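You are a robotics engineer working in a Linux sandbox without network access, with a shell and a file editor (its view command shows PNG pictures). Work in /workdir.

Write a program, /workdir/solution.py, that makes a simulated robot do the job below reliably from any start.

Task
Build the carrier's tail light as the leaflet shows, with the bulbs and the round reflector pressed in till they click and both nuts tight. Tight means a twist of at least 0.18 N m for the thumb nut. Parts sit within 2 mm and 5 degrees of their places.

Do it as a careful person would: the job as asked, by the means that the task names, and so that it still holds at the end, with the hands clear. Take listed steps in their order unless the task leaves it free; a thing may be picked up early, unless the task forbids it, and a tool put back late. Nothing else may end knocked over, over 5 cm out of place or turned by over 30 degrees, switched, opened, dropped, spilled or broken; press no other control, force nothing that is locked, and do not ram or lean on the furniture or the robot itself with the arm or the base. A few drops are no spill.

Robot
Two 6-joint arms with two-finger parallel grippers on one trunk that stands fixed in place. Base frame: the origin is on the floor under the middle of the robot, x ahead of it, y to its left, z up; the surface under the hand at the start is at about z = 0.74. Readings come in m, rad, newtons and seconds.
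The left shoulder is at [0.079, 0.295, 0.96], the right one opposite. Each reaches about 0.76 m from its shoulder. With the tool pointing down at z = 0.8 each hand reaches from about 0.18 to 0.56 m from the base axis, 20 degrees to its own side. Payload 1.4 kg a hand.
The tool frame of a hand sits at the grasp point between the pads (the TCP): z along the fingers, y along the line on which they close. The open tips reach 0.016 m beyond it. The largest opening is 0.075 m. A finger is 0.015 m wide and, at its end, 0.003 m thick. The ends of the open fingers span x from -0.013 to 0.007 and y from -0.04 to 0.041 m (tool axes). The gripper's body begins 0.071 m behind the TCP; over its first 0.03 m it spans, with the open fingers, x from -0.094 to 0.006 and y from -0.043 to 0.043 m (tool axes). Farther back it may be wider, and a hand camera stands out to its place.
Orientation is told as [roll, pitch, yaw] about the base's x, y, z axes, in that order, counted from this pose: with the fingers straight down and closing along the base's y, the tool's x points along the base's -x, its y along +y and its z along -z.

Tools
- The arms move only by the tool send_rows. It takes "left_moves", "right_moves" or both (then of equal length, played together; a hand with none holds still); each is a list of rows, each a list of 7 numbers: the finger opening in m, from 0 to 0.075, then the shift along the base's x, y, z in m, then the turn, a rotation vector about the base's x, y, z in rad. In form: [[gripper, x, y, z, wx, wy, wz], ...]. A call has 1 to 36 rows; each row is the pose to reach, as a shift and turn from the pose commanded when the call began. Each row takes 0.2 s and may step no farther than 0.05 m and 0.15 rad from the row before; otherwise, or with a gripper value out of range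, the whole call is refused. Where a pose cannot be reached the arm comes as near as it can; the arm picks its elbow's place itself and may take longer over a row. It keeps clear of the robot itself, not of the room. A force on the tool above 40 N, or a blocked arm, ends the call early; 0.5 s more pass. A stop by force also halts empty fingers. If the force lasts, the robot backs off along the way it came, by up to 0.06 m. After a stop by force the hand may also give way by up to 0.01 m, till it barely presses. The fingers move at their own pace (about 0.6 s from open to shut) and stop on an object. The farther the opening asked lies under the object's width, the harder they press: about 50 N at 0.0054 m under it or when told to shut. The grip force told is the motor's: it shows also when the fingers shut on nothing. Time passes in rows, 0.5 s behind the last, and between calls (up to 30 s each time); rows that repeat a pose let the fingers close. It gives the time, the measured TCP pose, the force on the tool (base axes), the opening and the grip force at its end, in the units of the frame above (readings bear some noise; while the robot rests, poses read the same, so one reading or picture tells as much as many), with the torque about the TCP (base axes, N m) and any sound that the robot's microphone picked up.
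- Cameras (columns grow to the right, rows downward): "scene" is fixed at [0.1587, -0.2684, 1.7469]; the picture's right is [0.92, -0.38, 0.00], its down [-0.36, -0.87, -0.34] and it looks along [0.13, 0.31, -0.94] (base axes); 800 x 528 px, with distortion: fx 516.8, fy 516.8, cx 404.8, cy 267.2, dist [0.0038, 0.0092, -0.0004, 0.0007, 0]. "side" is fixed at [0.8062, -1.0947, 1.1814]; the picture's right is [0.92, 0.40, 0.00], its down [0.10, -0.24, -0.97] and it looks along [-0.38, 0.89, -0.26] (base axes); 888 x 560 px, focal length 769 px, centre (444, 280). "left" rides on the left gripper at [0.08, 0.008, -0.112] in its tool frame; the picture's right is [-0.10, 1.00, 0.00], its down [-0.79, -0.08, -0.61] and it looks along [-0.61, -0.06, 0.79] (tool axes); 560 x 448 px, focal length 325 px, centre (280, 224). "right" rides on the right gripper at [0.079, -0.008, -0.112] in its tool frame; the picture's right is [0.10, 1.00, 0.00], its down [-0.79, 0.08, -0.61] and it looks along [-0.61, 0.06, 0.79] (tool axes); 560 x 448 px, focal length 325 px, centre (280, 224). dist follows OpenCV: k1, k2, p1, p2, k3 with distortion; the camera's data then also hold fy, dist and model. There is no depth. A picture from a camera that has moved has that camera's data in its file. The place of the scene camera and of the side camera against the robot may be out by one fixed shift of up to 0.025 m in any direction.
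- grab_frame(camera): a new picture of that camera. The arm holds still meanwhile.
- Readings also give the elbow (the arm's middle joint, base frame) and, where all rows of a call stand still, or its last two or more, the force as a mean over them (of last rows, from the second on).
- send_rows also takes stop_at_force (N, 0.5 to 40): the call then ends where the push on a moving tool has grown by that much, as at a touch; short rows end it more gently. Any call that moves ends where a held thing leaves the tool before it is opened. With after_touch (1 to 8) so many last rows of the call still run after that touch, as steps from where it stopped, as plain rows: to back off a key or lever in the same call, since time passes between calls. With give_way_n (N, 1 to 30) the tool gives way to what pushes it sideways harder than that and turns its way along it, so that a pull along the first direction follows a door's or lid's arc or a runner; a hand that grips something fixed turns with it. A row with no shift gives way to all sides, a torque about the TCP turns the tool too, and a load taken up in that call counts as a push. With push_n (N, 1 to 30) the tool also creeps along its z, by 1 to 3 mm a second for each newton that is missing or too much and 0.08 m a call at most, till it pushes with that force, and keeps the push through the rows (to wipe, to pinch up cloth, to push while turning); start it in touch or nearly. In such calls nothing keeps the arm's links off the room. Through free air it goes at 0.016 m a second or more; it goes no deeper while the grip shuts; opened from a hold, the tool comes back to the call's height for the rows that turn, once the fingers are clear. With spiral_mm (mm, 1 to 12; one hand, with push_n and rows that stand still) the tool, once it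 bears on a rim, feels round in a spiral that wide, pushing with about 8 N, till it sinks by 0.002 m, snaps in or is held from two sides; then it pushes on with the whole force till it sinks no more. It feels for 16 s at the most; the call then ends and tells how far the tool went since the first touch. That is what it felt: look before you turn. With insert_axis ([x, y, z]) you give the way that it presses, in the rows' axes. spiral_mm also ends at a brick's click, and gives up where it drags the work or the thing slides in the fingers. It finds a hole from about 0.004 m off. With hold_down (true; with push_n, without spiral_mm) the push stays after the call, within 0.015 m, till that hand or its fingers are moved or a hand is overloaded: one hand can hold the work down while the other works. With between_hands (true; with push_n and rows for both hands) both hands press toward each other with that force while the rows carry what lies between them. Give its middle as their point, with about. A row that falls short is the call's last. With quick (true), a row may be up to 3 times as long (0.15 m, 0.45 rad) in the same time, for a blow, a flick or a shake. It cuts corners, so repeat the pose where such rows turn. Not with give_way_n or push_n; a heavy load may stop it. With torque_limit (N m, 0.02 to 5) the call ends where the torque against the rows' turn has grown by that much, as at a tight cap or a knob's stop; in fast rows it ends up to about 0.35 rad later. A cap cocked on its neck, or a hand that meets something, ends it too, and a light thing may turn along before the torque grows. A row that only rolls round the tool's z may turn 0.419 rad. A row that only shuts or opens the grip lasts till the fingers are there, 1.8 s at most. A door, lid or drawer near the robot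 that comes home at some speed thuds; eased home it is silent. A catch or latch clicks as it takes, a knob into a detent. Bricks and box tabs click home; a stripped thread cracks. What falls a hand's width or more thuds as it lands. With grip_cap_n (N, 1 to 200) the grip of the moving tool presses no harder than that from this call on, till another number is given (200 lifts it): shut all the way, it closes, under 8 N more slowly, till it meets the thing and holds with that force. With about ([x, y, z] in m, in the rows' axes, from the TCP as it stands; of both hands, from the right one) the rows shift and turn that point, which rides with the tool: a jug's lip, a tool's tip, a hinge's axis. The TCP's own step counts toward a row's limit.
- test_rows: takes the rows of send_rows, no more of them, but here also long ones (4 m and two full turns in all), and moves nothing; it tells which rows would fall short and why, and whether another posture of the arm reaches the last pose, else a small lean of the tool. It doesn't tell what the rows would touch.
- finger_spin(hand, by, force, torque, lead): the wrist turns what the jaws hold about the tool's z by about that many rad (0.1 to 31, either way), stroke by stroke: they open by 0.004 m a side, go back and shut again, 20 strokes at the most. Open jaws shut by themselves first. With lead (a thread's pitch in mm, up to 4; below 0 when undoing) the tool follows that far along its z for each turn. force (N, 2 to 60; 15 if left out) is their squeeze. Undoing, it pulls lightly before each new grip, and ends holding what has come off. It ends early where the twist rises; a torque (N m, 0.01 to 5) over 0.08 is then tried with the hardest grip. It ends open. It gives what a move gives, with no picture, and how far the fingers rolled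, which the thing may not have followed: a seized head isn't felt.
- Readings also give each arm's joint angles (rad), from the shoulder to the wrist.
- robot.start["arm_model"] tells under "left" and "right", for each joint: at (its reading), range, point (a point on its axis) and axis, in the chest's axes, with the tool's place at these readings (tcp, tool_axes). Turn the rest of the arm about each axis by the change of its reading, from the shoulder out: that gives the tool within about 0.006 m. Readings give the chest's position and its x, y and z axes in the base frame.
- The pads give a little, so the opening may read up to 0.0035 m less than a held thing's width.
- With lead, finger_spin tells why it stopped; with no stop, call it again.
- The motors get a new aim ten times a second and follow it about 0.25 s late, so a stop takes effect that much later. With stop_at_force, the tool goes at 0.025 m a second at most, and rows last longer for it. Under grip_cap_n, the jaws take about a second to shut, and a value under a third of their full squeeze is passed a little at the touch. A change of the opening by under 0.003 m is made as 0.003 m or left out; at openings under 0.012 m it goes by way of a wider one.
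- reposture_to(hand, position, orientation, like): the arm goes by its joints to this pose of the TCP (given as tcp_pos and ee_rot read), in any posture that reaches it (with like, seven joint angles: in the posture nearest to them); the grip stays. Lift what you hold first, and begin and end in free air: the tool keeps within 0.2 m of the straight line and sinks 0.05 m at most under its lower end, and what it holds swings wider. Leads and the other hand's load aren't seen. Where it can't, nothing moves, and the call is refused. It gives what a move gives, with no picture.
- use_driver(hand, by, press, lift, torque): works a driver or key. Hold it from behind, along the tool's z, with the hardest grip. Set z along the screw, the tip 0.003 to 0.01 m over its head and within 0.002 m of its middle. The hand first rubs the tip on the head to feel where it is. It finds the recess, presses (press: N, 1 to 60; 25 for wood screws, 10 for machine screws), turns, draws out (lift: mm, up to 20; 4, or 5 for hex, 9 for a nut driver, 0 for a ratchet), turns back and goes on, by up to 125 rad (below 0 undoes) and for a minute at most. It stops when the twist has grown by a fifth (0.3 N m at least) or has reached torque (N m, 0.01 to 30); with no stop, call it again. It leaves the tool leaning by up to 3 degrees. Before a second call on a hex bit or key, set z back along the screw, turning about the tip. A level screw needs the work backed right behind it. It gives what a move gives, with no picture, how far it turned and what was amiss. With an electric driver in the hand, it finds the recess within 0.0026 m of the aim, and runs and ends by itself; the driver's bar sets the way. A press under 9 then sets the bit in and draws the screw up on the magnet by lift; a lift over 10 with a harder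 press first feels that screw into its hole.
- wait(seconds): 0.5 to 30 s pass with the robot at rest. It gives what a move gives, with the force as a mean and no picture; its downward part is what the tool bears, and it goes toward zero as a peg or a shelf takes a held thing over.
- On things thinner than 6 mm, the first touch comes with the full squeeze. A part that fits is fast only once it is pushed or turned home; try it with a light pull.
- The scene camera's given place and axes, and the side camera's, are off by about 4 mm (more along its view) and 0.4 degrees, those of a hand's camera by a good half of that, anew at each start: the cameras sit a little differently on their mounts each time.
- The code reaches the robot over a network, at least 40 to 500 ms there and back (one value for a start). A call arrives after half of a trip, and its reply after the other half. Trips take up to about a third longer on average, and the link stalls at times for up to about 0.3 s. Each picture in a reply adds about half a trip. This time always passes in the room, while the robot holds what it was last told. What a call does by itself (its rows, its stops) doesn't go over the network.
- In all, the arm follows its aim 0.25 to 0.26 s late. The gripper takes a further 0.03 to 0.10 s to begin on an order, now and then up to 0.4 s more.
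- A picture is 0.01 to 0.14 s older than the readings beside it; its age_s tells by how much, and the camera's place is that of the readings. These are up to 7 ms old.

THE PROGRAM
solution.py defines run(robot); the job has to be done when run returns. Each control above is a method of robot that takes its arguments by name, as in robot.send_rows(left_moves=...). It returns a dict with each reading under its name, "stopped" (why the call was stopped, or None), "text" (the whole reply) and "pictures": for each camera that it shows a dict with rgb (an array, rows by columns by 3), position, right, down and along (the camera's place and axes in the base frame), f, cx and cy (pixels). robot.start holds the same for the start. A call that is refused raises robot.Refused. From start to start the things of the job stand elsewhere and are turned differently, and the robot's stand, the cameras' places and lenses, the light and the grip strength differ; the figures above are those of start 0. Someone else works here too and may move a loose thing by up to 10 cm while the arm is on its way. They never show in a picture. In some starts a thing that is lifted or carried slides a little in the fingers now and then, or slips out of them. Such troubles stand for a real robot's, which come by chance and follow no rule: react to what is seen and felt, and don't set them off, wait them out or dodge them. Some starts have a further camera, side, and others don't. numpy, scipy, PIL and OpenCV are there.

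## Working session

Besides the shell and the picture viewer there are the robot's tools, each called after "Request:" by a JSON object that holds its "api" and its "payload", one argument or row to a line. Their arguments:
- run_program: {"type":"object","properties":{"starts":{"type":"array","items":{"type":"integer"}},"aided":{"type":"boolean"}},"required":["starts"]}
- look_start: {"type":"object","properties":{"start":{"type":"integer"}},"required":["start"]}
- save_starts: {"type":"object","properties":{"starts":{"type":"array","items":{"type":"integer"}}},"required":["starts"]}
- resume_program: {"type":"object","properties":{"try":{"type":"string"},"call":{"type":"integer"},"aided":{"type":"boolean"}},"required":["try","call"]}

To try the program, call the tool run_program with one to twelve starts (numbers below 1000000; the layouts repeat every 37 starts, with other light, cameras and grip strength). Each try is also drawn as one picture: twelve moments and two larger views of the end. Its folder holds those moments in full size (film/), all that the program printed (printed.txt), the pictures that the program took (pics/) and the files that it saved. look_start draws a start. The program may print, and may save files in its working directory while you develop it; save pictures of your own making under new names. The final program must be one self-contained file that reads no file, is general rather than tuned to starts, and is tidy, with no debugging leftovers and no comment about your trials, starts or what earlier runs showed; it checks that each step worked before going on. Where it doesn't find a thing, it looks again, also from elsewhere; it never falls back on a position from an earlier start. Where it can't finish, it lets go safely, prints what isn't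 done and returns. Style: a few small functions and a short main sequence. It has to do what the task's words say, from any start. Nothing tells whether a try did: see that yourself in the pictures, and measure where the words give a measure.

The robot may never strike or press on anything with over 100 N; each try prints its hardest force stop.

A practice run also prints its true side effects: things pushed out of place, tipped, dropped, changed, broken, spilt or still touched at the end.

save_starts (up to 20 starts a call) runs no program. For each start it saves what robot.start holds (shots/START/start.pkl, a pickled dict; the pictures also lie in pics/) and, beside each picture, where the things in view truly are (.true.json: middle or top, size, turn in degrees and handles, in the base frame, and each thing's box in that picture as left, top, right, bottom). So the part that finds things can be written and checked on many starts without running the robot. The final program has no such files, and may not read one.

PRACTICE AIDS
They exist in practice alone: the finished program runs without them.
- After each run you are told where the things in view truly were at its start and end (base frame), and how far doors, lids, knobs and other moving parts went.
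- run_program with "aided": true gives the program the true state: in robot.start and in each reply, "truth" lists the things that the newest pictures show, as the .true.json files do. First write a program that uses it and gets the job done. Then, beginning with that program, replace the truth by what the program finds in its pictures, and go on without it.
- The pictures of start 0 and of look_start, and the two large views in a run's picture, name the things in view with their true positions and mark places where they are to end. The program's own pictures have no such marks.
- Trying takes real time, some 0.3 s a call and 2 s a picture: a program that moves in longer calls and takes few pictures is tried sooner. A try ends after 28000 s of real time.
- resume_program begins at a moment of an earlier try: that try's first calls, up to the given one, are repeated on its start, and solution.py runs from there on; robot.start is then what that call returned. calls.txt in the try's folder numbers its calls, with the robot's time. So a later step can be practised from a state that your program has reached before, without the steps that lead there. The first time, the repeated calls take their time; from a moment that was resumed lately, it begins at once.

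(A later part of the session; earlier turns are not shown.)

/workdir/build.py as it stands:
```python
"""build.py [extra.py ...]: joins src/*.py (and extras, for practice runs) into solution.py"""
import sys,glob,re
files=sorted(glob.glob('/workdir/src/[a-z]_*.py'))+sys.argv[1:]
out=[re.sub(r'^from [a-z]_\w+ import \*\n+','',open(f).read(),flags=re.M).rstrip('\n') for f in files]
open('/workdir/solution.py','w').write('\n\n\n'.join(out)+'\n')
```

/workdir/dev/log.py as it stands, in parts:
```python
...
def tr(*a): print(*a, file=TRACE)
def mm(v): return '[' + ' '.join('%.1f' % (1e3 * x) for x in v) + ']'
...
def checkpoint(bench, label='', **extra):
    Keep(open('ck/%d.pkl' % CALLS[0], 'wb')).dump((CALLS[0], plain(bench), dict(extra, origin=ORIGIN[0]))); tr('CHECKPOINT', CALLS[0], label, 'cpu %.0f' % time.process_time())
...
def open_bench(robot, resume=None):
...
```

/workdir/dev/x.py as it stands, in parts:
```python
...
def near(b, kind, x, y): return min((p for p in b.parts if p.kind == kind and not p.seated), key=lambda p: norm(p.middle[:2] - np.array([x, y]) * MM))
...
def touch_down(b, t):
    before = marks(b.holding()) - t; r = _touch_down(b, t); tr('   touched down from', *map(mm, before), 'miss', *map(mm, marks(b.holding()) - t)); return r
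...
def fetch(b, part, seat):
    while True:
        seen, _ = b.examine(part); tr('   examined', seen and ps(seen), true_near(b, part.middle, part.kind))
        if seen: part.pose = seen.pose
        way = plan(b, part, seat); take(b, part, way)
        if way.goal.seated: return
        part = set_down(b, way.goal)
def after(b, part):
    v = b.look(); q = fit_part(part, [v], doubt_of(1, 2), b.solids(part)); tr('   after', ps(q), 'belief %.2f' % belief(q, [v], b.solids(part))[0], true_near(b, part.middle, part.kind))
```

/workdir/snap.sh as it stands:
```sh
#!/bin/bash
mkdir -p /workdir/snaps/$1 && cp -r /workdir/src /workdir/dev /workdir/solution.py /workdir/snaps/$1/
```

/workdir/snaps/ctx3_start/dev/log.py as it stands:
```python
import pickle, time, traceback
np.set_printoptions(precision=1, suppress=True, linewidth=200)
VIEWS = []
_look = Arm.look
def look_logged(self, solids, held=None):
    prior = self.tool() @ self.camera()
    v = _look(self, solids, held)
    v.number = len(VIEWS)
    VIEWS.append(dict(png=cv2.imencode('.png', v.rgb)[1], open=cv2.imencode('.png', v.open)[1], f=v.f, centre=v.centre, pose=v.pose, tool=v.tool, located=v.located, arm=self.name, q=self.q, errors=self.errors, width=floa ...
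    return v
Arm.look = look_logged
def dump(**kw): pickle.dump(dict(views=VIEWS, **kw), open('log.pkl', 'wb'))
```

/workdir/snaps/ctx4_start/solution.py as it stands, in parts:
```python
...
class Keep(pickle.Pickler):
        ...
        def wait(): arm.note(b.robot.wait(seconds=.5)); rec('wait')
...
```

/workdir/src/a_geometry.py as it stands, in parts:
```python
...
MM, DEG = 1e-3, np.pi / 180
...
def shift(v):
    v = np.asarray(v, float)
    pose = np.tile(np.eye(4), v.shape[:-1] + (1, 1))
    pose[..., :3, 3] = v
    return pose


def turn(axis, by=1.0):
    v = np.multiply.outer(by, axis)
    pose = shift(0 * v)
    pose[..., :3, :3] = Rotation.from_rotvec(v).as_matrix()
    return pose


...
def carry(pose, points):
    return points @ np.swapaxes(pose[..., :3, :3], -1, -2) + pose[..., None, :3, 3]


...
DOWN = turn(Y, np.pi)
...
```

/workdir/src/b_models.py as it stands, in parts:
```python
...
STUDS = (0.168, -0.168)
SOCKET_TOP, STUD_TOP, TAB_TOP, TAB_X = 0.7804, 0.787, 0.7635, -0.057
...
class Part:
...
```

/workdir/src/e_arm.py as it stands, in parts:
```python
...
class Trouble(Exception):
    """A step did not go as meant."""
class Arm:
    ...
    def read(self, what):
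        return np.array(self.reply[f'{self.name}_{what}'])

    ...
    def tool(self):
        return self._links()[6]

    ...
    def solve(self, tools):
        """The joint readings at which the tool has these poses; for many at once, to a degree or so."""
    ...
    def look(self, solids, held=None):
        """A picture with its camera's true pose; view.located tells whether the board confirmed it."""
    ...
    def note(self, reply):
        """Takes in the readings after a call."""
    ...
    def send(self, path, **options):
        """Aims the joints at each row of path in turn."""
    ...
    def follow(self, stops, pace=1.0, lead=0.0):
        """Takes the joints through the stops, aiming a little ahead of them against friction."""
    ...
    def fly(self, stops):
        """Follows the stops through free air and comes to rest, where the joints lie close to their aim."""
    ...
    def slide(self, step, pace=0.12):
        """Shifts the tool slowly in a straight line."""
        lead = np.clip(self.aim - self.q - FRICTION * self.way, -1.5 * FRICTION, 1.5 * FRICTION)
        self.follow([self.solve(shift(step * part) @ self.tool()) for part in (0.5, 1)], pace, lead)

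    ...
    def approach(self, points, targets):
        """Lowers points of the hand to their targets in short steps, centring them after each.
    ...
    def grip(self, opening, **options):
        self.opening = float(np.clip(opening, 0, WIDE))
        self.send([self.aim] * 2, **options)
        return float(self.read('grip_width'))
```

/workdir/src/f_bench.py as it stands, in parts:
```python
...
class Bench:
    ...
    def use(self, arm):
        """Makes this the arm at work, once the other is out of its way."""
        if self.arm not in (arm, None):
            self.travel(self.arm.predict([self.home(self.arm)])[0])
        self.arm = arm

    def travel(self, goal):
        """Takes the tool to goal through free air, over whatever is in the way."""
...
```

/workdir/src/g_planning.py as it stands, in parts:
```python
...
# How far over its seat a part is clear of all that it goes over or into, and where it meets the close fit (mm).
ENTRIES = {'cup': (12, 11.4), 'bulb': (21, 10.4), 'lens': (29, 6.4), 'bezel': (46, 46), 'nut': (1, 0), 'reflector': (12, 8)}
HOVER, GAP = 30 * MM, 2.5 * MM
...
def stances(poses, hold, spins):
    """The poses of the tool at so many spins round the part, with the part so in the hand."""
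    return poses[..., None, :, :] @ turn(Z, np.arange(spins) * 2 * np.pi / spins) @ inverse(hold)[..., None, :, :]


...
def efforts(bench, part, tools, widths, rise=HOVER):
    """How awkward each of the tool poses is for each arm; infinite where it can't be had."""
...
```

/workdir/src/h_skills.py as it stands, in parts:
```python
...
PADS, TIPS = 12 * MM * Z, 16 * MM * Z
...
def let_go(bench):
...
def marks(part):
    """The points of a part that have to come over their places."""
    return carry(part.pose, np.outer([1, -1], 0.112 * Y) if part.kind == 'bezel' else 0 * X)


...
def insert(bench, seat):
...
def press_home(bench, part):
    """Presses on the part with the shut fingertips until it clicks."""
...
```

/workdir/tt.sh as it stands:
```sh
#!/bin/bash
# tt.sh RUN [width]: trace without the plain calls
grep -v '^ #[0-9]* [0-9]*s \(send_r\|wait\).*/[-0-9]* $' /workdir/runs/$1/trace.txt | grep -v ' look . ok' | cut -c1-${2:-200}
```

```bash
cd /workdir && cat > dev/e2.py <<'E'
def run(robot):
    b = open_bench(robot, '/workdir/runs/022_start0/ck/1066.pkl'); arm = b.arm
    seat = Part('nut', shift([0, STUDS[1], .775]), 'brass', True)
    touch_down(b, marks(seat) + 6 * MM * Z)
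    nut = let_go(b); after(b, nut); b.parts.remove(nut)
    hold = shift([-MM, 0, 10 * MM]) @ DOWN @ shift(-16 * MM * Z)
    tools = stances(seat.pose, hold, 72)[::-1]
    c = efforts(b, seat, tools[:, None], np.full(72, .028), 15 * MM)[b.arms.index(arm), :, 0]; q = arm.solve(tools)
    tr(np.c_[q[:, 5], c][::3].T)
    ok = np.flatnonzero(c < 1.2); ok = ok[np.argsort(-q[ok, 5])]; tr(ok, q[ok, 5])
    tools = tools[ok]; axis = carry(hold, 16 * MM * Z); at = marks(seat) + 16 * MM * Z
    arm.opening = .033; b.travel(shift(.03 * Z) @ tools[0]); b.look(); arm.approach(axis, at)
    checkpoint(b, 'ready')
    def state(l): tr('  ', l, 'torque', arm.read('ft_torque').tolist(), 'lag', (arm.aim - arm.q) * 1e3, 'miss', mm((carry(arm.tool(), axis) - at)[0]))
    for k in range(18):
        arm.grip(0, grip_cap_n=10); state('shut')
        arm.follow([arm.solve(t) for t in tools[1::3]]); state('turned')
        arm.grip(.033)
        if k < 3: b.look()
        arm.follow([arm.solve(t) for t in tools[::3][::-1]]); state('back')
        b.look(); tr([(t['yaw'], t['foot_top_z'], t['centre']) for t in TRUTH[0] if 'nut' in t['name']][:1]); arm.approach(axis, at)
        checkpoint(b, 'stroke')
E
./py build.py dev/log.py dev/x.py dev/e2.py
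```

```text
(no output)
```

Request:
{"api": "resume_program", "payload": {
  "try": "022_start0",
  "call": 1066,
  "aided": true
}}

```text
start 0: the program ran to its end; ended at 1727 s after 176 calls; force stops 0; side effects: none; picture: runs/023_start0/film.png
truly, at the start (base frame, m): reflector cup middle [0.463, 0.322, 0.76], turned -90.0 degrees; orange lens middle [0.221, 0.174, 0.773], turned 143.0 degrees; reflector cup middle [0.52, 0.297, 0.756], turned 88.0 degrees; red lens middle [0.223, 0.051, 0.773], turned 91.0 degrees; reflector cup middle [0.391, 0.322, 0.76], turned -90.0 degrees; red lens middle [0.254, -0.33, 0.769], turned -54.0 degrees; reflector cup middle [0.31, 0.257, 0.76], turned 57.0 degrees; white lens middle [0.206, -0.108, 0.773], turned 121.0 degrees; reflector cup middle [0.305, 0.37, 0.757], turned -161.0 degrees; red lens middle [0.211, 0.37, 0.769], turned 144.0 degrees; lens bezel middle [0.47, 0.02, 0.763], turned -90.0 degrees; push-fit bulb middle [0.4, -0.206, 0.767], turned -90.0 degrees; push-fit bulb middle [0.4, -0.248, 0.767], turned -90.0 degrees; push-fit bulb middle [0.541, -0.251, 0.749], turned 123.0 degrees; push-fit bulb middle [0.198, -0.198, 0.758], turned -6.0 degrees; push-fit bulb middle [0.372, -0.287, 0.758], turned 87.0 degrees
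truly, at the end (base frame, m): orange lens middle [0.373, 0.132, 0.787], turned 150.0 degrees; red lens middle [0.373, 0.076, 0.787], turned 71.0 degrees; red lens middle [0.373, 0.02, 0.787], turned 69.0 degrees; white lens middle [0.373, -0.036, 0.787], turned -171.0 degrees; red lens middle [0.373, -0.092, 0.787], turned -168.0 degrees; lens bezel middle [0.373, 0.019, 0.771], turned -90.0 degrees; thumb nut middle [0.373, -0.148, 0.784], turned -141.0 degrees; thumb nut middle [0.442, -0.281, 0.758], turned 85.0 degrees; round reflex reflector middle [0.251, -0.2, 0.757], turned 51.0 degrees; tail light housing middle [0.35, 0.02, 0.768], turned -90.0 degrees; tail light kit board middle [0.345, 0.02, 0.749], turned -90.0 degrees; tail light leaflet middle [0.683, 0.033, 0.873], turned -90.0 degrees; green crew t-shirt middle [0.544, 0.559, 0.797], its own corners (two of the hem, then the upper outer ends) [[0.452, 0.595, 0.746], [0.491, 0.565, 0.745], [0.436, 0.47, 0.754], [0.455, 0.53, 0.745]], the middle of its top edge [0.582, 0.554, 0.841], 11% lying open; shirt basket middle [0.54, 0.56, 0.762], turned 90.0 degrees; folded green t-shirt middle [0.591, -0.489, 0.749], turned -91.0 degrees; folded green t-shirt middle [0.574, -0.494, 0.769], turned -89.0 degrees
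```

```bash
cd /workdir && ./tt.sh 023_start0 200 | grep -v 'approached\|CHECK' | head -60; grep ' look ' runs/023_start0/trace.txt | head -8
```

```text
   touched down from [-0.1 0.3 3.9] miss [0.3 0.3 -0.4]
   after nut[-0.2 -167.7 780.4] ax(0.6 0.4) belief 0.48 ['nut[0.0 -168.0 790.0] t0 z[0.781, 0.8]']
[[-0.5 -0.7 -1.  -1.2 -1.5 -1.8 -2.  -2.3 -2.6 -2.9  3.1  2.8  2.5  2.2  1.9  1.7  1.4  1.1  0.9  0.7  0.4  0.2 -0.  -0.3]
 [ 0.4  0.5  0.3  0.1  0.1  0.1  2.4  inf  inf  inf  inf  inf  inf  inf  inf  inf  2.1  1.   0.8  1.1  inf  inf  3.1  0.5]]
[49 50 51 52 53 54 55 56 57 67 68 69 70 71  0  1  2  3  4  5  6  7  8  9 10 11 12 13 14 15 16 17] [ 1.3  1.2  1.1  1.1  1.   0.9  0.8  0.7  0.7 -0.1 -0.2 -0.3 -0.4 -0.4 -0.5 -0.6 -0.7 -0.7 -0.8 -0.9 -
   shut torque [-0.03, 0.01, -0.06] lag [ 4.8 -7.6 -4.5 -7.5 -3.7 -4.2] miss [0.2 0.1 -2.3]
   turned torque [-0.08, -0.14, 0.08] lag [  1.7  21.1  22.6  21.6   2.3 -12. ] miss [-1.0 1.2 -1.4]
   back torque [-0.04, -0.02, -0.07] lag [ 5.6  5.1  3.5 -2.4 -0.9 -1.5] miss [1.2 -0.8 -0.4]
[(69.0, [0.78, 0.799], [0.373, -0.148, 0.79])]
   shut torque [-0.04, 0.03, -0.02] lag [ 2.6 -4.8 -7.8 -5.7 -1.6 -2.8] miss [-0.5 0.4 0.2]
   turned torque [-0.04, -0.23, 0.06] lag [ 1.3 17.9 25.5 30.2  3.6 -4.7] miss [-0.9 1.1 0.2]
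   back torque [0.08, -0.04, -0.07] lag [ 5.9 -1.5 -7.5 -8.3 -0.8  1.1] miss [-0.0 -2.1 -0.2]
[(-126.0, [0.78, 0.799], [0.373, -0.148, 0.789])]
   shut torque [-0.02, 0.04, -0.01] lag [ 3.3 -4.4 -9.9 -3.5 -2.8  0.2] miss [0.1 0.8 -0.3]
   turned torque [-0.04, -0.1, 0.11] lag [ 5.4 15.7 19.5 18.   2.5 -9.1] miss [-0.1 0.7 -0.3]
   back torque [-0.01, -0.07, -0.06] lag [3.8 4.8 8.6 5.6 1.3 1.1] miss [1.3 -0.6 0.9]
[(37.0, [0.779, 0.798], [0.374, -0.148, 0.789])]
   shut torque [-0.05, 0.05, -0.04] lag [ 4.5 -2.9 -2.6 -3.2 -3.  -2.1] miss [0.1 0.2 0.5]
   turned torque [-0.1, 0.12, 0.06] lag [ 3.3 10.1 14.9 13.7  5.6 -5.6] miss [0.1 0.7 0.6]
   back torque [0.03, 0.08, -0.07] lag [ 1.5  3.5  2.  -2.4 -0.1  4.3] miss [0.4 -0.4 -0.1]
[(-162.0, [0.779, 0.798], [0.373, -0.148, 0.788])]
   shut torque [0.03, -0.05, 0.01] lag [ 2.5 -4.6 -4.1 -4.1 -2.8 -1.4] miss [-0.1 0.0 0.9]
   turned torque [-0.09, 0.12, 0.07] lag [ 0.1  4.3  9.5  8.4  4.5 -6.6] miss [-0.2 1.6 1.2]
   back torque [0.07, -0.08, -0.07] lag [ 8.1 -2.6 -2.3  1.5 -0.3  2.7] miss [0.0 -3.2 1.1]
[(-1.0, [0.778, 0.797], [0.373, -0.148, 0.788])]
   shut torque [-0.02, 0.03, -0.02] lag [ 5.7 -3.1  0.  -6.  -2.8 -3.6] miss [0.4 0.0 1.2]
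   turned torque [-0.07, -0.14, 0.07] lag [  1.5  15.3  25.2  24.2  -0.7 -11.6] miss [-0.0 1.9 1.1]
   back torque [-0.04, -0.05, -0.09] lag [ 6.3 -2.3 -0.7 -2.  -4.9 -4.3] miss [0.9 -1.3 1.1]
[(163.0, [0.778, 0.797], [0.373, -0.148, 0.787])]
   shut torque [-0.06, 0.08, -0.03] lag [ 3.2 -2.5 -1.7 -4.5  1.6 -1.8] miss [-0.3 0.6 0.6]
   turned torque [-0.05, -0.02, 0.09] lag [  2.3  15.9  25.7  28.9   5.7 -11.6] miss [-0.5 1.1 0.7]
   back torque [-0.06, 0.04, -0.05] lag [ 3.9 -5.8 -4.6 -1.9 -1.6  0. ] miss [-0.3 -1.5 1.5]
[(-35.0, [0.777, 0.796], [0.373, -0.148, 0.787])]
   shut torque [-0.04, 0.05, 0.03] lag [ 2.4 -5.5 -5.7  0.2  1.  -1. ] miss [-0.4 0.3 0.5]
   turned torque [-0.07, -0.16, 0.03] lag [ 4.7 12.2 18.  19.   6.7 -7.5] miss [0.1 0.5 0.6]
   back torque [-0.02, -0.06, -0.07] lag [ 5.9 -2.9 -1.1 -1.1 -3.2  0.8] miss [0.5 -1.5 1.3]
[(127.0, [0.776, 0.795], [0.373, -0.148, 0.786])]
   shut torque [0.01, -0.04, 0.0] lag [ 3.1 -4.6 -6.7 -8.9 -3.6 -5.5] miss [-0.4 -0.2 0.5]
   turned torque [-0.01, -0.11, 0.08] lag [-0.7 10.7 16.4 17.  -5.5 -9.8] miss [-0.9 2.2 1.0]
   back torque [-0.01, -0.08, -0.07] lag [ 7.7  0.3 -1.2 -2.4 -3.8 -1.4] miss [0.7 -2.2 0.3]
[(-71.0, [0.776, 0.795], [0.373, -0.148, 0.785])]
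   shut torque [0.0, 0.11, 0.0] lag [ 4.2 -4.  -3.9  1.   2.3 -2.3] miss [-0.4 0.5 0.6]
   turned torque [-0.02, -0.18, 0.09] lag [ 2.6 13.4 18.4 18.6  7.  -9. ] miss [-0.6 0.9 -0.0]
   back torque [-0.07, 0.06, -0.09] lag [  4.2  -8.4 -10.4  -9.4   0.9   1.6] miss [-0.0 -2.0 1.3]
[(91.0, [0.775, 0.794], [0.373, -0.148, 0.785])]
   shut torque [0.06, 0.02, 0.05] lag [ 1.5 -7.7 -6.5 -4.7 -5.3 -2.3] miss [-0.5 0.3 1.3]
   turned torque [-0.02, -0.05, 0.1] lag [ 4.3 15.5 23.7 25.1  4.6 -9.6] miss [0.3 0.4 0.7]
   back torque [-0.01, -0.03, 0.02] lag [ 7.2 -1.4 -3.7 -7.  -2.   1.9] miss [0.8 -1.8 0.3]
[(-108.0, [0.775, 0.794], [0.373, -0.148, 0.784])]
   shut torque [0.03, 0.01, -0.01] lag [ 0.3 -8.  -4.6 -2.3 -2.5  2.1] miss [-0.7 1.0 1.6]
   turned torque [-0.01, -0.16, 0.02] lag [  8.   12.4  24.4  29.4   0.1 -11.3] miss [0.1 -0.1 1.9]
   back torque [-0.04, 0.02, -0.08] lag [ 6.9 -1.4  0.9 -0.3  1.  -0.5] miss [1.2 -1.6 1.4]
[(-138.0, [0.775, 0.794], [0.373, -0.148, 0.784])]
   shut torque [0.01, 0.03, 0.0] lag [ 2.9 -6.8 -5.9 -2.6 -3.7 -2.4] miss [-0.4 -0.3 1.4]
   turned torque [0.09, -0.07, 0.13] lag [ 0.9  9.  18.2 20.8  1.5 -9.2] miss [-0.3 1.2 1.6]
   back torque [-0.06, 0.04, -0.06] lag [ 5.8 -0.9 -0.6 -3.3 -5.3  1.3] miss [0.6 -1.0 0.6]
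[(-138.0, [0.775, 0.794], [0.373, -0.148, 0.784])]
   shut torque [0.04, -0.07, 0.02] lag [ 5.  -6.6 -5.  -3.7 -3.4 -5.5] miss [-0.3 0.0 1.0]
   turned torque [0.0, -0.05, 0.07] lag [  3.7  12.3  21.5  26.1   5.1 -10. ] miss [-0.4 0.4 1.3]
   back torque [-0.09, -0.01, -0.06] lag [ 4.  -1.   2.2  0.3 -3.1  0. ] miss [0.8 -0.7 1.3]
 #1070 look r ok tool [-0.6 -166.6 833.2] corr [0.3 -0.2 -0.2] n 252 0.90
 #1072 look r ok tool [-1.7 -168.7 832.1] corr [-0.2 -0.2 -0.5] n 288 0.79
 #1090 look r ok tool [-0.0 -165.8 802.0] corr [0.1 -0.6 0.0] n 123 0.75
 #1092 look r ok tool [1.6 -170.1 800.5] corr [0.1 -0.3 -0.1] n 263 0.78
 #1102 look r ok tool [-0.4 -166.8 801.0] corr [0.2 -0.9 -0.3] n 118 0.75
 #1104 look r ok tool [0.5 -171.4 800.7] corr [0.3 -0.3 -0.1] n 267 0.79
 #1114 look r ok tool [-0.6 -167.2 801.7] corr [0.2 -0.8 -0.0] n 120 0.78
 #1116 look r ok tool [1.9 -169.8 801.4] corr [0.3 -0.2 -0.5] n 262 0.80
```

```bash
cd /workdir; ls runs/023_start0/ck | sort -n | tr '\n' ' '; L=$(ls runs/023_start0/ck | sort -n | sed -n 14p | sed s/.pkl//); echo $L; cat > dev/e2.py <<E
def run(robot):
    b = open_bench(robot, '/workdir/runs/023_start0/ck/$L.pkl'); arm = b.arm
    at = np.array([0, STUDS[1], .791])
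    def state(l): tr('  ', l, 'torque', arm.read('ft_torque').tolist(), 'lag', (arm.aim - arm.q) * 1e3, 'q5 %.3f' % arm.q[5], 'grip %.0f' % arm.read('gripper_force'), arm.sounds)
    def yaw(): b.look(); tr([(t['yaw'], t['foot_top_z'], t['centre']) for t in TRUTH[0] if 'nut' in t['name']][:1])
    arm.grip(0, grip_cap_n=200); state('shut'); t0, a0 = arm.tool(), arm.aim - arm.solve(arm.tool())
    for k, th in enumerate(np.cumsum([.015] * 8 + [.03] * 4 + [.1] * 3 + [.4] * 2)):
        arm.send([a0 + arm.solve(shift(at) @ turn(Z, -th) @ shift(-at) @ t0)]); state('%.3f' % th)
        if k % 4 == 3: arm.note(b.robot.wait(seconds=1)); state('wait'); yaw()
    yaw()
E
./py build.py dev/log.py dev/x.py dev/e2.py
```

```text
1086.pkl 1098.pkl 1110.pkl 1118.pkl 1127.pkl 1137.pkl 1143.pkl 1149.pkl 1157.pkl 1163.pkl 1171.pkl 1180.pkl 1191.pkl 1198.pkl 1205.pkl 1216.pkl 1224.pkl 1235.pkl 1242.pkl 1198
```

Request:
{"api": "resume_program", "payload": {
  "try": "023_start0",
  "call": 1198,
  "aided": true
}}

```text
start 0: the program ran to its end; ended at 1652 s after 27 calls; force stops 0; side effects: tail nut0 is still touched; picture: runs/024_start0/film.png
truly, at the start (base frame, m): reflector cup middle [0.463, 0.322, 0.76], turned -90.0 degrees; orange lens middle [0.221, 0.174, 0.773], turned 143.0 degrees; reflector cup middle [0.52, 0.297, 0.756], turned 88.0 degrees; red lens middle [0.223, 0.051, 0.773], turned 91.0 degrees; reflector cup middle [0.391, 0.322, 0.76], turned -90.0 degrees; red lens middle [0.254, -0.33, 0.769], turned -54.0 degrees; reflector cup middle [0.31, 0.257, 0.76], turned 57.0 degrees; white lens middle [0.206, -0.108, 0.773], turned 121.0 degrees; reflector cup middle [0.305, 0.37, 0.757], turned -161.0 degrees; red lens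 middle [0.211, 0.37, 0.769], turned 144.0 degrees; lens bezel middle [0.47, 0.02, 0.763], turned -90.0 degrees; push-fit bulb middle [0.4, -0.206, 0.767], turned -90.0 degrees; push-fit bulb middle [0.4, -0.248, 0.767], turned -90.0 degrees; push-fit bulb middle [0.541, -0.251, 0.749], turned 123.0 degrees; push-fit bulb middle [0.198, -0.198, 0.758], turned -6.0 degrees; push-fit bulb middle [0.372, -0.287, 0.758], turned 87.0 degrees
truly, at the end (base frame, m): orange lens middle [0.373, 0.132, 0.787], turned 150.0 degrees; red lens middle [0.373, 0.076, 0.787], turned 71.0 degrees; red lens middle [0.373, 0.02, 0.787], turned 69.0 degrees; white lens middle [0.373, -0.036, 0.787], turned -171.0 degrees; red lens middle [0.373, -0.092, 0.787], turned -169.0 degrees; lens bezel middle [0.373, 0.019, 0.771], turned -90.0 degrees; thumb nut middle [0.372, -0.148, 0.784], turned -160.0 degrees; thumb nut middle [0.442, -0.281, 0.758], turned 85.0 degrees; round reflex reflector middle [0.251, -0.2, 0.757], turned 51.0 degrees; tail light housing middle [0.35, 0.02, 0.768], turned -90.0 degrees; tail light kit board middle [0.345, 0.02, 0.749], turned -90.0 degrees; tail light leaflet middle [0.683, 0.033, 0.873], turned -90.0 degrees; green crew t-shirt middle [0.544, 0.559, 0.797], its own corners (two of the hem, then the upper outer ends) [[0.452, 0.595, 0.746], [0.491, 0.565, 0.745], [0.436, 0.47, 0.754], [0.455, 0.53, 0.745]], the middle of its top edge [0.582, 0.554, 0.841], 11% lying open; shirt basket middle [0.54, 0.56, 0.762], turned 90.0 degrees; folded green t-shirt middle [0.591, -0.489, 0.749], turned -91.0 degrees; folded green t-shirt middle [0.574, -0.494, 0.769], turned -89.0 degrees
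```

```bash
cd /workdir && ./tt.sh 024_start0 200 | grep -v 'approached\|CHECK' | head -60
```

```text
   shut torque [-0.05, 0.12, 0.01] lag [ 3.  -3.4  0.4  0.9 -1.7 -1.7] q5 1.322 grip 50 []
   0.015 torque [-0.07, 0.29, 0.19] lag [  1.8  -6.2  -3.2  -1.8  -1.2 -14.5] q5 1.320 grip 50 []
   0.030 torque [-0.04, 0.1, 0.17] lag [  6.6  -8.1  -8.3  -4.4  -3.5 -27.2] q5 1.318 grip 50 []
   0.045 torque [-0.1, 0.26, 0.19] lag [  1.9  -9.7 -10.6  -4.8  -2.1 -36.8] q5 1.313 grip 50 []
   0.060 torque [-0.09, -0.1, 0.32] lag [  4.3 -10.4 -11.9  -3.7  -3.1 -37.6] q5 1.300 grip 50 []
   wait torque [-0.06, -0.04, 0.2] lag [  3.6 -11.4 -13.2  -6.5  -4.3 -33.8] q5 1.296 grip 50 []
[(-140.0, [0.775, 0.794], [0.373, -0.148, 0.784])]
   0.075 torque [-0.03, -0.09, 0.23] lag [  2.   -8.2  -7.5  -0.   -2.3 -31.9] q5 1.280 grip 50 []
   0.090 torque [-0.09, 0.1, 0.26] lag [  2.5  -8.7  -8.8  -0.8  -2.2 -37.2] q5 1.270 grip 50 []
   0.105 torque [-0.03, 0.05, 0.23] lag [  3.  -10.4 -11.1  -2.   -3.9 -44.1] q5 1.263 grip 50 []
   0.120 torque [-0.06, 0.17, 0.31] lag [  0.9  -9.5 -10.1  -1.3  -1.1 -41.3] q5 1.246 grip 50 []
   wait torque [-0.11, 0.18, 0.19] lag [  1.3  -9.5  -9.8  -1.5  -1.8 -36.6] q5 1.241 grip 50 []
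[(-143.0, [0.775, 0.794], [0.373, -0.148, 0.784])]
   0.150 torque [-0.05, 0.19, 0.3] lag [  1.3 -11.7 -12.6  -2.9  -2.7 -45.7] q5 1.221 grip 50 []
   0.180 torque [-0.09, 0.39, 0.44] lag [ -2.3 -14.9 -17.4  -6.4  -1.  -49.6] q5 1.196 grip 50 []
   0.210 torque [-0.03, 0.11, 0.37] lag [ -0.3 -13.4 -17.5  -7.9  -0.1 -51.4] q5 1.169 grip 50 []
   0.240 torque [-0.07, 0.16, 0.38] lag [ -3.2 -13.5 -17.2  -7.1   2.  -51.9] q5 1.141 grip 50 []
   wait torque [-0.02, 0.17, 0.32] lag [ -2.9 -12.3 -15.4  -6.5   2.4 -43.2] q5 1.132 grip 50 []
[(-149.0, [0.775, 0.794], [0.372, -0.148, 0.784])]
   0.340 torque [0.03, 0.24, 0.45] lag [ -5.3 -11.4 -13.6  -3.2   6.  -58. ] q5 1.052 grip 51 []
   0.440 torque [-0.01, 0.34, 0.54] lag [ -8.2 -12.1 -15.   -4.    7.6 -69.9] q5 0.970 grip 50 []
   0.540 torque [-0.02, 0.24, 0.47] lag [ -6.3 -12.5 -15.   -4.9   2.3 -64.2] q5 0.872 grip 50 []
   0.940 torque [0.06, -0.11, 0.24] lag [ -5.3  -7.6  -5.2  -3.3   2.7 -24. ] q5 0.467 grip 50 []
   wait torque [0.01, -0.03, 0.21] lag [ -5.3  -7.5  -4.5  -3.2   3.7 -22.1] q5 0.465 grip 50 []
[(-159.0, [0.775, 0.794], [0.372, -0.148, 0.784])]
   1.340 torque [0.07, 0.18, 0.32] lag [ -6.6 -10.   -7.3  -7.4   2.6 -40.8] q5 0.125 grip 50 []
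[(-160.0, [0.775, 0.794], [0.372, -0.148, 0.784])]
```

```bash
cd /workdir && cat >> src/h_skills.py <<'E'


def stroke_of(bench, nut, hold):
    """The arm that can turn the nut farthest in one go, and the poses of its tool on the way, clockwise."""
    tools = stances(nut.pose, hold, 72)[::-1]
    costs = efforts(bench, nut, tools[:, None], np.full(72, 27 * MM), 15 * MM)[..., 0]
    runs = [(arm, list(run)) for arm, cost in zip(bench.arms, costs)
            for usable, run in itertools.groupby(np.arange(144) % 72, lambda k: cost[k] < 2) if usable]
    if not runs:
        raise Trouble('there is no room to turn the nut')
    arm, run = max(runs, key=lambda option: len(option[1]))
    return arm, tools[run]


def tighten(arm, tools):
    """Turns slowly with the hardest grip. Gives the twist that was reached."""
    arm.grip(0, grip_cap_n=200)
    lead, twists = arm.aim - arm.solve(tools[0]), [0, 0]
    for tool in tools[1:12]:
        arm.send([arm.solve(tool) + lead])
        twists.append(arm.read('ft_torque')[2])
        if twists[-1] + twists[-2] > 2 * TWIST:
            break
    arm.grip(NUT_OPENING)
    return max(np.convolve(twists, [0.5, 0.5], 'valid'))


def screw_down(bench, nut):
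    """Runs the nut down with a light grip, which slips when it is home, and then tightens it."""
    hold = shift([-MM, 0, 10 * MM]) @ DOWN @ shift(-16 * MM * Z)
    arm, tools = stroke_of(bench, nut, hold)
    bench.use(arm)
    arm.opening = NUT_OPENING
    bench.travel(shift(HOVER * Z) @ tools[0])
    for turns in (6.5, 1.5, 1.5, 3):
        bench.look()
        arm.approach(PADS, carry(tools[0], PADS))
        for _ in range(int(turns * 72 / len(tools)) + 1):
            arm.grip(0, grip_cap_n=12)
            arm.follow([arm.solve(tool) for tool in tools[1:]])
            arm.grip(NUT_OPENING)
            arm.fly([arm.solve(tool) for tool in tools[::-1]])
        arm.approach(PADS, carry(tools[0], PADS))
        twist = tighten(arm, tools)
        arm.fly([arm.solve(tools[0])])
        if twist > 0.28:
            break
    arm.slide(HOVER * Z, 0.3)
    return twist
E
sed -i 's/^PADS, TIPS = .*/&\nNUT_OPENING, TWIST = 32.5 * MM, 0.33/' src/h_skills.py
cat > dev/e2.py <<'E'
def run(robot):
    b = open_bench(robot, '/workdir/runs/021_start0/ck/1021.pkl')
    next(p for p in b.parts if p.kind == 'bezel').pose = shift([0, 0, .766])
    for y in STUDS[::-1]:
        seat = Part('nut', shift([0, y, .781]), 'brass', True)
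        part = near(b, 'nut', 90, -232); fetch(b, part, seat)
        part = insert(b, seat); after(b, part); part.pose, part.seated = shift([0, y, .775]), True
        tr('TWIST', screw_down(b, part)); after(b, part); checkpoint(b, 'nut')
    seat = Part('reflector', shift([TAB_X, 0, .7565]), 'red', True)
    part = near(b, 'reflector', 0, 0); fetch(b, part, seat); b.arm.sounds = []; checkpoint(b, 'reflector held')
    part = insert(b, seat); after(b, part); part.pose, part.seated = seat.pose, True
    tr('CLICK', press_home(b, part)); after(b, part)
E
sed -i "s/'nut': (1, 0)/'nut': (6, 6)/" src/g_planning.py
sed -i "s/F%s w%.1f\/%.0f' % (\(.*\)np.array(reply\[h + '_contact_force'\]), /F%s T%.2f w%.1f\/%.0f' % (\1np.array(reply[h + '_contact_force']), reply[h + '_ft_torque'][2], /" dev/log.py; ./py build.py dev/log.py dev/x.py dev/e2.py
```

```text
(no output)
```

Request:
{"api": "resume_program", "payload": {
  "try": "021_start0",
  "call": 1021,
  "aided": true
}}

```text
start 0: the program ran to its end; ended at 2077 s after 408 calls; force stops 0; side effects: none; picture: runs/025_start0/film.png
truly, at the start (base frame, m): reflector cup middle [0.463, 0.322, 0.76], turned -90.0 degrees; orange lens middle [0.221, 0.174, 0.773], turned 143.0 degrees; reflector cup middle [0.52, 0.297, 0.756], turned 88.0 degrees; red lens middle [0.223, 0.051, 0.773], turned 91.0 degrees; reflector cup middle [0.391, 0.322, 0.76], turned -90.0 degrees; red lens middle [0.254, -0.33, 0.769], turned -54.0 degrees; reflector cup middle [0.31, 0.257, 0.76], turned 57.0 degrees; white lens middle [0.206, -0.108, 0.773], turned 121.0 degrees; reflector cup middle [0.305, 0.37, 0.757], turned -161.0 degrees; red lens middle [0.211, 0.37, 0.769], turned 144.0 degrees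; lens bezel middle [0.47, 0.02, 0.763], turned -90.0 degrees; push-fit bulb middle [0.4, -0.206, 0.767], turned -90.0 degrees; push-fit bulb middle [0.4, -0.248, 0.767], turned -90.0 degrees; push-fit bulb middle [0.541, -0.251, 0.749], turned 123.0 degrees; push-fit bulb middle [0.198, -0.198, 0.758], turned -6.0 degrees; push-fit bulb middle [0.372, -0.287, 0.758], turned 87.0 degrees
truly, at the end (base frame, m): orange lens middle [0.374, 0.132, 0.787], turned 150.0 degrees; red lens middle [0.373, 0.076, 0.787], turned 71.0 degrees; red lens middle [0.373, 0.02, 0.787], turned 69.0 degrees; white lens middle [0.373, -0.036, 0.787], turned -171.0 degrees; red lens middle [0.373, -0.092, 0.787], turned -172.0 degrees; lens bezel middle [0.373, 0.02, 0.77], turned -90.0 degrees; thumb nut middle [0.372, -0.148, 0.784], turned -160.0 degrees; thumb nut middle [0.373, 0.188, 0.784], turned 136.0 degrees; round reflex reflector middle [0.316, 0.021, 0.765], turned 151.0 degrees; tail light kit board middle [0.345, 0.02, 0.749], turned -90.0 degrees; tail light housing middle [0.35, 0.02, 0.768], turned -90.0 degrees; green crew t-shirt middle [0.544, 0.559, 0.797], its own corners (two of the hem, then the upper outer ends) [[0.452, 0.595, 0.746], [0.491, 0.565, 0.745], [0.436, 0.47, 0.754], [0.455, 0.53, 0.745]], the middle of its top edge [0.582, 0.554, 0.841], 11% lying open; tail light leaflet middle [0.683, 0.033, 0.873], turned -90.0 degrees; shirt basket middle [0.54, 0.56, 0.762], turned 90.0 degrees
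```

```bash
cd /workdir && ./tt.sh 025_start0 200 | sed 's/ moved.*belief/ b/; s/ mid \[[^]]*\]//'; grep -B16 TWIST runs/025_start0/trace.txt | grep -o ' T[-0-9.]* w[0-9.]*' | tr '\n' ' '
```

```text
   examined nut[91.8 -231.9 748.7] ax(0.4 -0.1) ['nut[92.0 -232.0 758.0] t0 z[0.749, 0.768]']
PLAN nut[91.8 -231.9 748.7] ax(0.4 -0.1) brass -> nut[0.0 -168.0 781.0] ax(0.0 0.0) right cost 0.2 lean 0 depth 10.0 tool z [-0.01, 0.0, -1.0]
   approached [90.9 -232.0 761.3] miss [0.1 0.2 -1.8]
   in hand nut[-1.7 -0.1 22.9] ax(1.0 -0.0) b 0.49 world nut[95.9 -230.6 778.4] ax(-0.8 -0.3) ['nut[96.0 -231.0 788.0] t0 z[0.779, 0.798]']
   in hand nut[-1.9 -0.2 23.0] ax(1.4 -0.0) b 0.52 world nut[0.9 -168.8 801.4] ax(-0.5 -0.1) ['nut[1.0 -169.0 811.0] t1 z[0.801, 0.82]']
   approached [0.0 -168.0 792.0] miss [-0.1 0.1 0.7]
   in hand nut[-1.9 -0.3 23.0] ax(1.4 0.0) b 0.50 world nut[-0.3 -167.7 792.9] ax(0.1 -0.2) ['nut[0.0 -168.0 802.0] t1 z[0.792, 0.812]']
   touched down from [-0.2 0.1 11.7] miss [-0.3 0.4 -0.8]
   after nut[-0.2 -167.8 780.2] ax(0.4 -0.7) belief 0.55 ['nut[0.0 -168.0 790.0] t0 z[0.781, 0.8]']
   approached [-0.9 -168.3 789.0] miss [0.0 -0.0 -1.1]
   approached [-0.9 -168.3 789.0] miss [-0.1 0.1 -1.0]
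TWIST 0.395
   after nut[-0.8 -168.0 775.0] ax(-0.6 -0.7) belief 0.39 ['nut[-1.0 -168.0 784.0] t0 z[0.775, 0.794]']
CHECKPOINT 1167 nut cpu 4
   examined nut[68.7 -300.7 748.9] ax(0.6 -0.2) ['nut[69.0 -301.0 758.0] t0 z[0.749, 0.768]']
PLAN nut[68.7 -300.7 748.9] ax(0.6 -0.2) brass -> nut[-110.0 -80.0 749.0] ax(0.0 0.0) right cost 1.9 lean 0 depth 10.0 tool z [-0.01, 0.0, -1.0]
   approached [67.7 -300.9 761.4] miss [-0.4 -0.0 -0.2]
   in hand nut[-0.6 -0.1 24.4] ax(0.9 -0.7) b 0.47 world nut[68.7 -301.0 776.9] ax(-0.4 -0.4) ['nut[69.0 -301.0 786.0] t0 z[0.777, 0.796]']
   in hand nut[-0.8 -0.0 24.3] ax(2.2 -0.6) b 0.54 world nut[-112.7 -79.0 762.6] ax(-0.7 -0.8) ['nut[-113.0 -79.0 772.0] t1 z[0.762, 0.782]']
   approached [-110.0 -80.0 753.0] miss [0.1 -0.3 -1.9]
   touched down from [0.1 -0.3 2.1] miss [0.4 -0.2 0.3]
   examined nut[-109.9 -80.3 748.9] ax(0.3 0.4) ['nut[-110.0 -80.0 758.0] t0 z[0.749, 0.768]']
PLAN nut[-109.9 -80.3 748.9] ax(0.3 0.4) brass -> nut[0.0 168.0 781.0] ax(0.0 0.0) left cost 0.2 lean 0 depth 10.0 tool z [-0.01, -0.01, -1.0]
   approached [-110.1 -79.5 761.4] miss [-0.2 0.4 -2.1]
   in hand nut[-0.6 -0.3 24.4] ax(0.6 1.4) b 0.48 world nut[-110.0 -80.6 771.2] ax(-0.1 1.2) ['nut[-110.0 -80.0 781.0] t0 z[0.771, 0.79]']
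   in hand nut[-0.7 -0.3 24.1] ax(1.5 1.4) b 0.52 world nut[-2.0 166.4 794.4] ax(-0.1 -0.4) ['nut[-2.0 167.0 804.0] t3 z[0.794, 0.814]']
   approached [0.0 168.0 792.0] miss [0.1 0.4 -0.2]
   in hand nut[-0.6 -0.2 24.1] ax(1.5 1.3) b 0.50 world nut[0.1 167.8 792.1] ax(-0.8 -0.8) ['nut[0.0 168.0 801.0] t2 z[0.791, 0.812]']
   touched down from [0.1 0.2 10.9] miss [0.9 0.1 -0.5]
   after nut[0.6 168.2 780.5] ax(-1.1 -1.5) belief 0.52 ['nut[0.0 168.0 790.0] t0 z[0.781, 0.8]']
   approached [0.2 167.0 789.0] miss [0.3 -0.1 1.1]
   approached [0.2 167.0 789.0] miss [0.2 -0.3 -0.9]
   approached [0.2 167.0 789.0] miss [0.4 -0.1 -1.1]
   approached [0.2 167.0 789.0] miss [-0.1 -0.1 -2.2]
TWIST 0.35
   after nut[0.7 168.2 775.4] ax(0.2 -1.9) belief 0.59 ['nut[0.0 168.0 784.0] t0 z[0.775, 0.794]']
CHECKPOINT 1384 nut cpu 11
   examined reflector[-121.8 -220.0 749.3] ax(-0.3 0.3) ['reflector[-122.0 -220.0 757.0] t0 z[0.749, 0.766]']
PLAN reflector[-121.8 -220.0 749.3] ax(-0.3 0.3) red -> reflector[-57.0 0.0 756.5] ax(0.0 0.0) right cost 0.3 lean 0 depth 10.0 tool z [0.0, -0.0, -1.0]
   approached [-122.5 -221.1 760.9] miss [0.0 -0.1 -2.0]
   in hand reflector[-1.8 -0.2 21.5] ax(1.3 -0.1) b 0.65 world reflector[-119.2 -219.8 779.7] ax(-0.3 -0.3) ['reflector[-119.0 -220.0 788.0] t0 z[0
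CHECKPOINT 1405 reflector held cpu 12
   in hand reflector[-1.7 -0.3 21.4] ax(1.4 -0.2) b 0.71 world reflector[-56.6 -1.1 780.9] ax(0.4 0.3) ['reflector[-57.0 -1.0 789.0] t1 z[0.78, 0.798]
   approached [-57.0 0.0 769.5] miss [0.1 -0.3 -0.4]
   in hand reflector[-1.7 -0.3 21.4] ax(1.4 -0.3) b 0.70 world reflector[-56.7 -0.9 769.2] ax(0.4 0.3) ['reflector[-57.0 0.0 777.0] t1 z[0.769, 0.786]'
   touched down from [0.2 -0.2 10.0] miss [0.8 -0.0 0.9]
   after reflector[-56.4 -0.2 757.9] ax(0.7 0.0) belief 0.73 ['reflector[-57.0 0.0 766.0] t0 z[0.757, 0.774]']
   approached [-57.0 0.0 777.5] miss [-0.2 -0.2 -0.6]
 #1426 2073s send_r r n3 [-11.2 -9.6 -15.5]  tcp[305.0 35.0 792.5] F[-1.3 -1.3 16.2] T-0.01 w0.0/0 heard: snap
CLICK True
   after reflector[-56.3 0.1 757.2] ax(0.9 -0.0) belief 0.76 ['reflector[-57.0 1.0 765.0] t0 z[0.756, 0.773]']
 T0.13 w25.2  T0.01 w32.0  T-0.07 w32.0  T-0.02 w32.0  T0.01 w32.0  T-0.03 w32.0  T0.07 w32.0  T0.07 w32.0  T0.00 w24.5  T0.24 w24.5  T0.38 w24.5  T0.41 w24.8  T0.04 w32.8  T-0.10 w32.8  T-0.04 w32.8  T0.03 w32.8  T-0.04 w32.8  T0.02 w32.8  T-0.05 w24.8  T0.21 w24.8  T0.26 w24.8  T0.18 w24.8  T0.06 w24.1  T0.23 w23.8  T0.28 w23.8  T0.32 w23.8  T0.38 w23.8  T0.07 w32.8  T-0.06 w32.8  T-0.04 w32.8 
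```

```bash
cd /workdir && ./snap.sh all_steps && ls runs/025_start0 runs/025_start0/film
```

```text
runs/025_start0:
calls.txt
ck
film
film.png
lags.txt
pics
printed.txt
solution.py
trace.txt
views

runs/025_start0/film:
00_1291s.png
01_1360s.png
02_1432s.png
03_1510s.png
04_1590s.png
05_1674s.png
06_1674s.png
07_1763s.png
08_1859s.png
09_1959s.png
10_2065s.png
11_2077s.png
```

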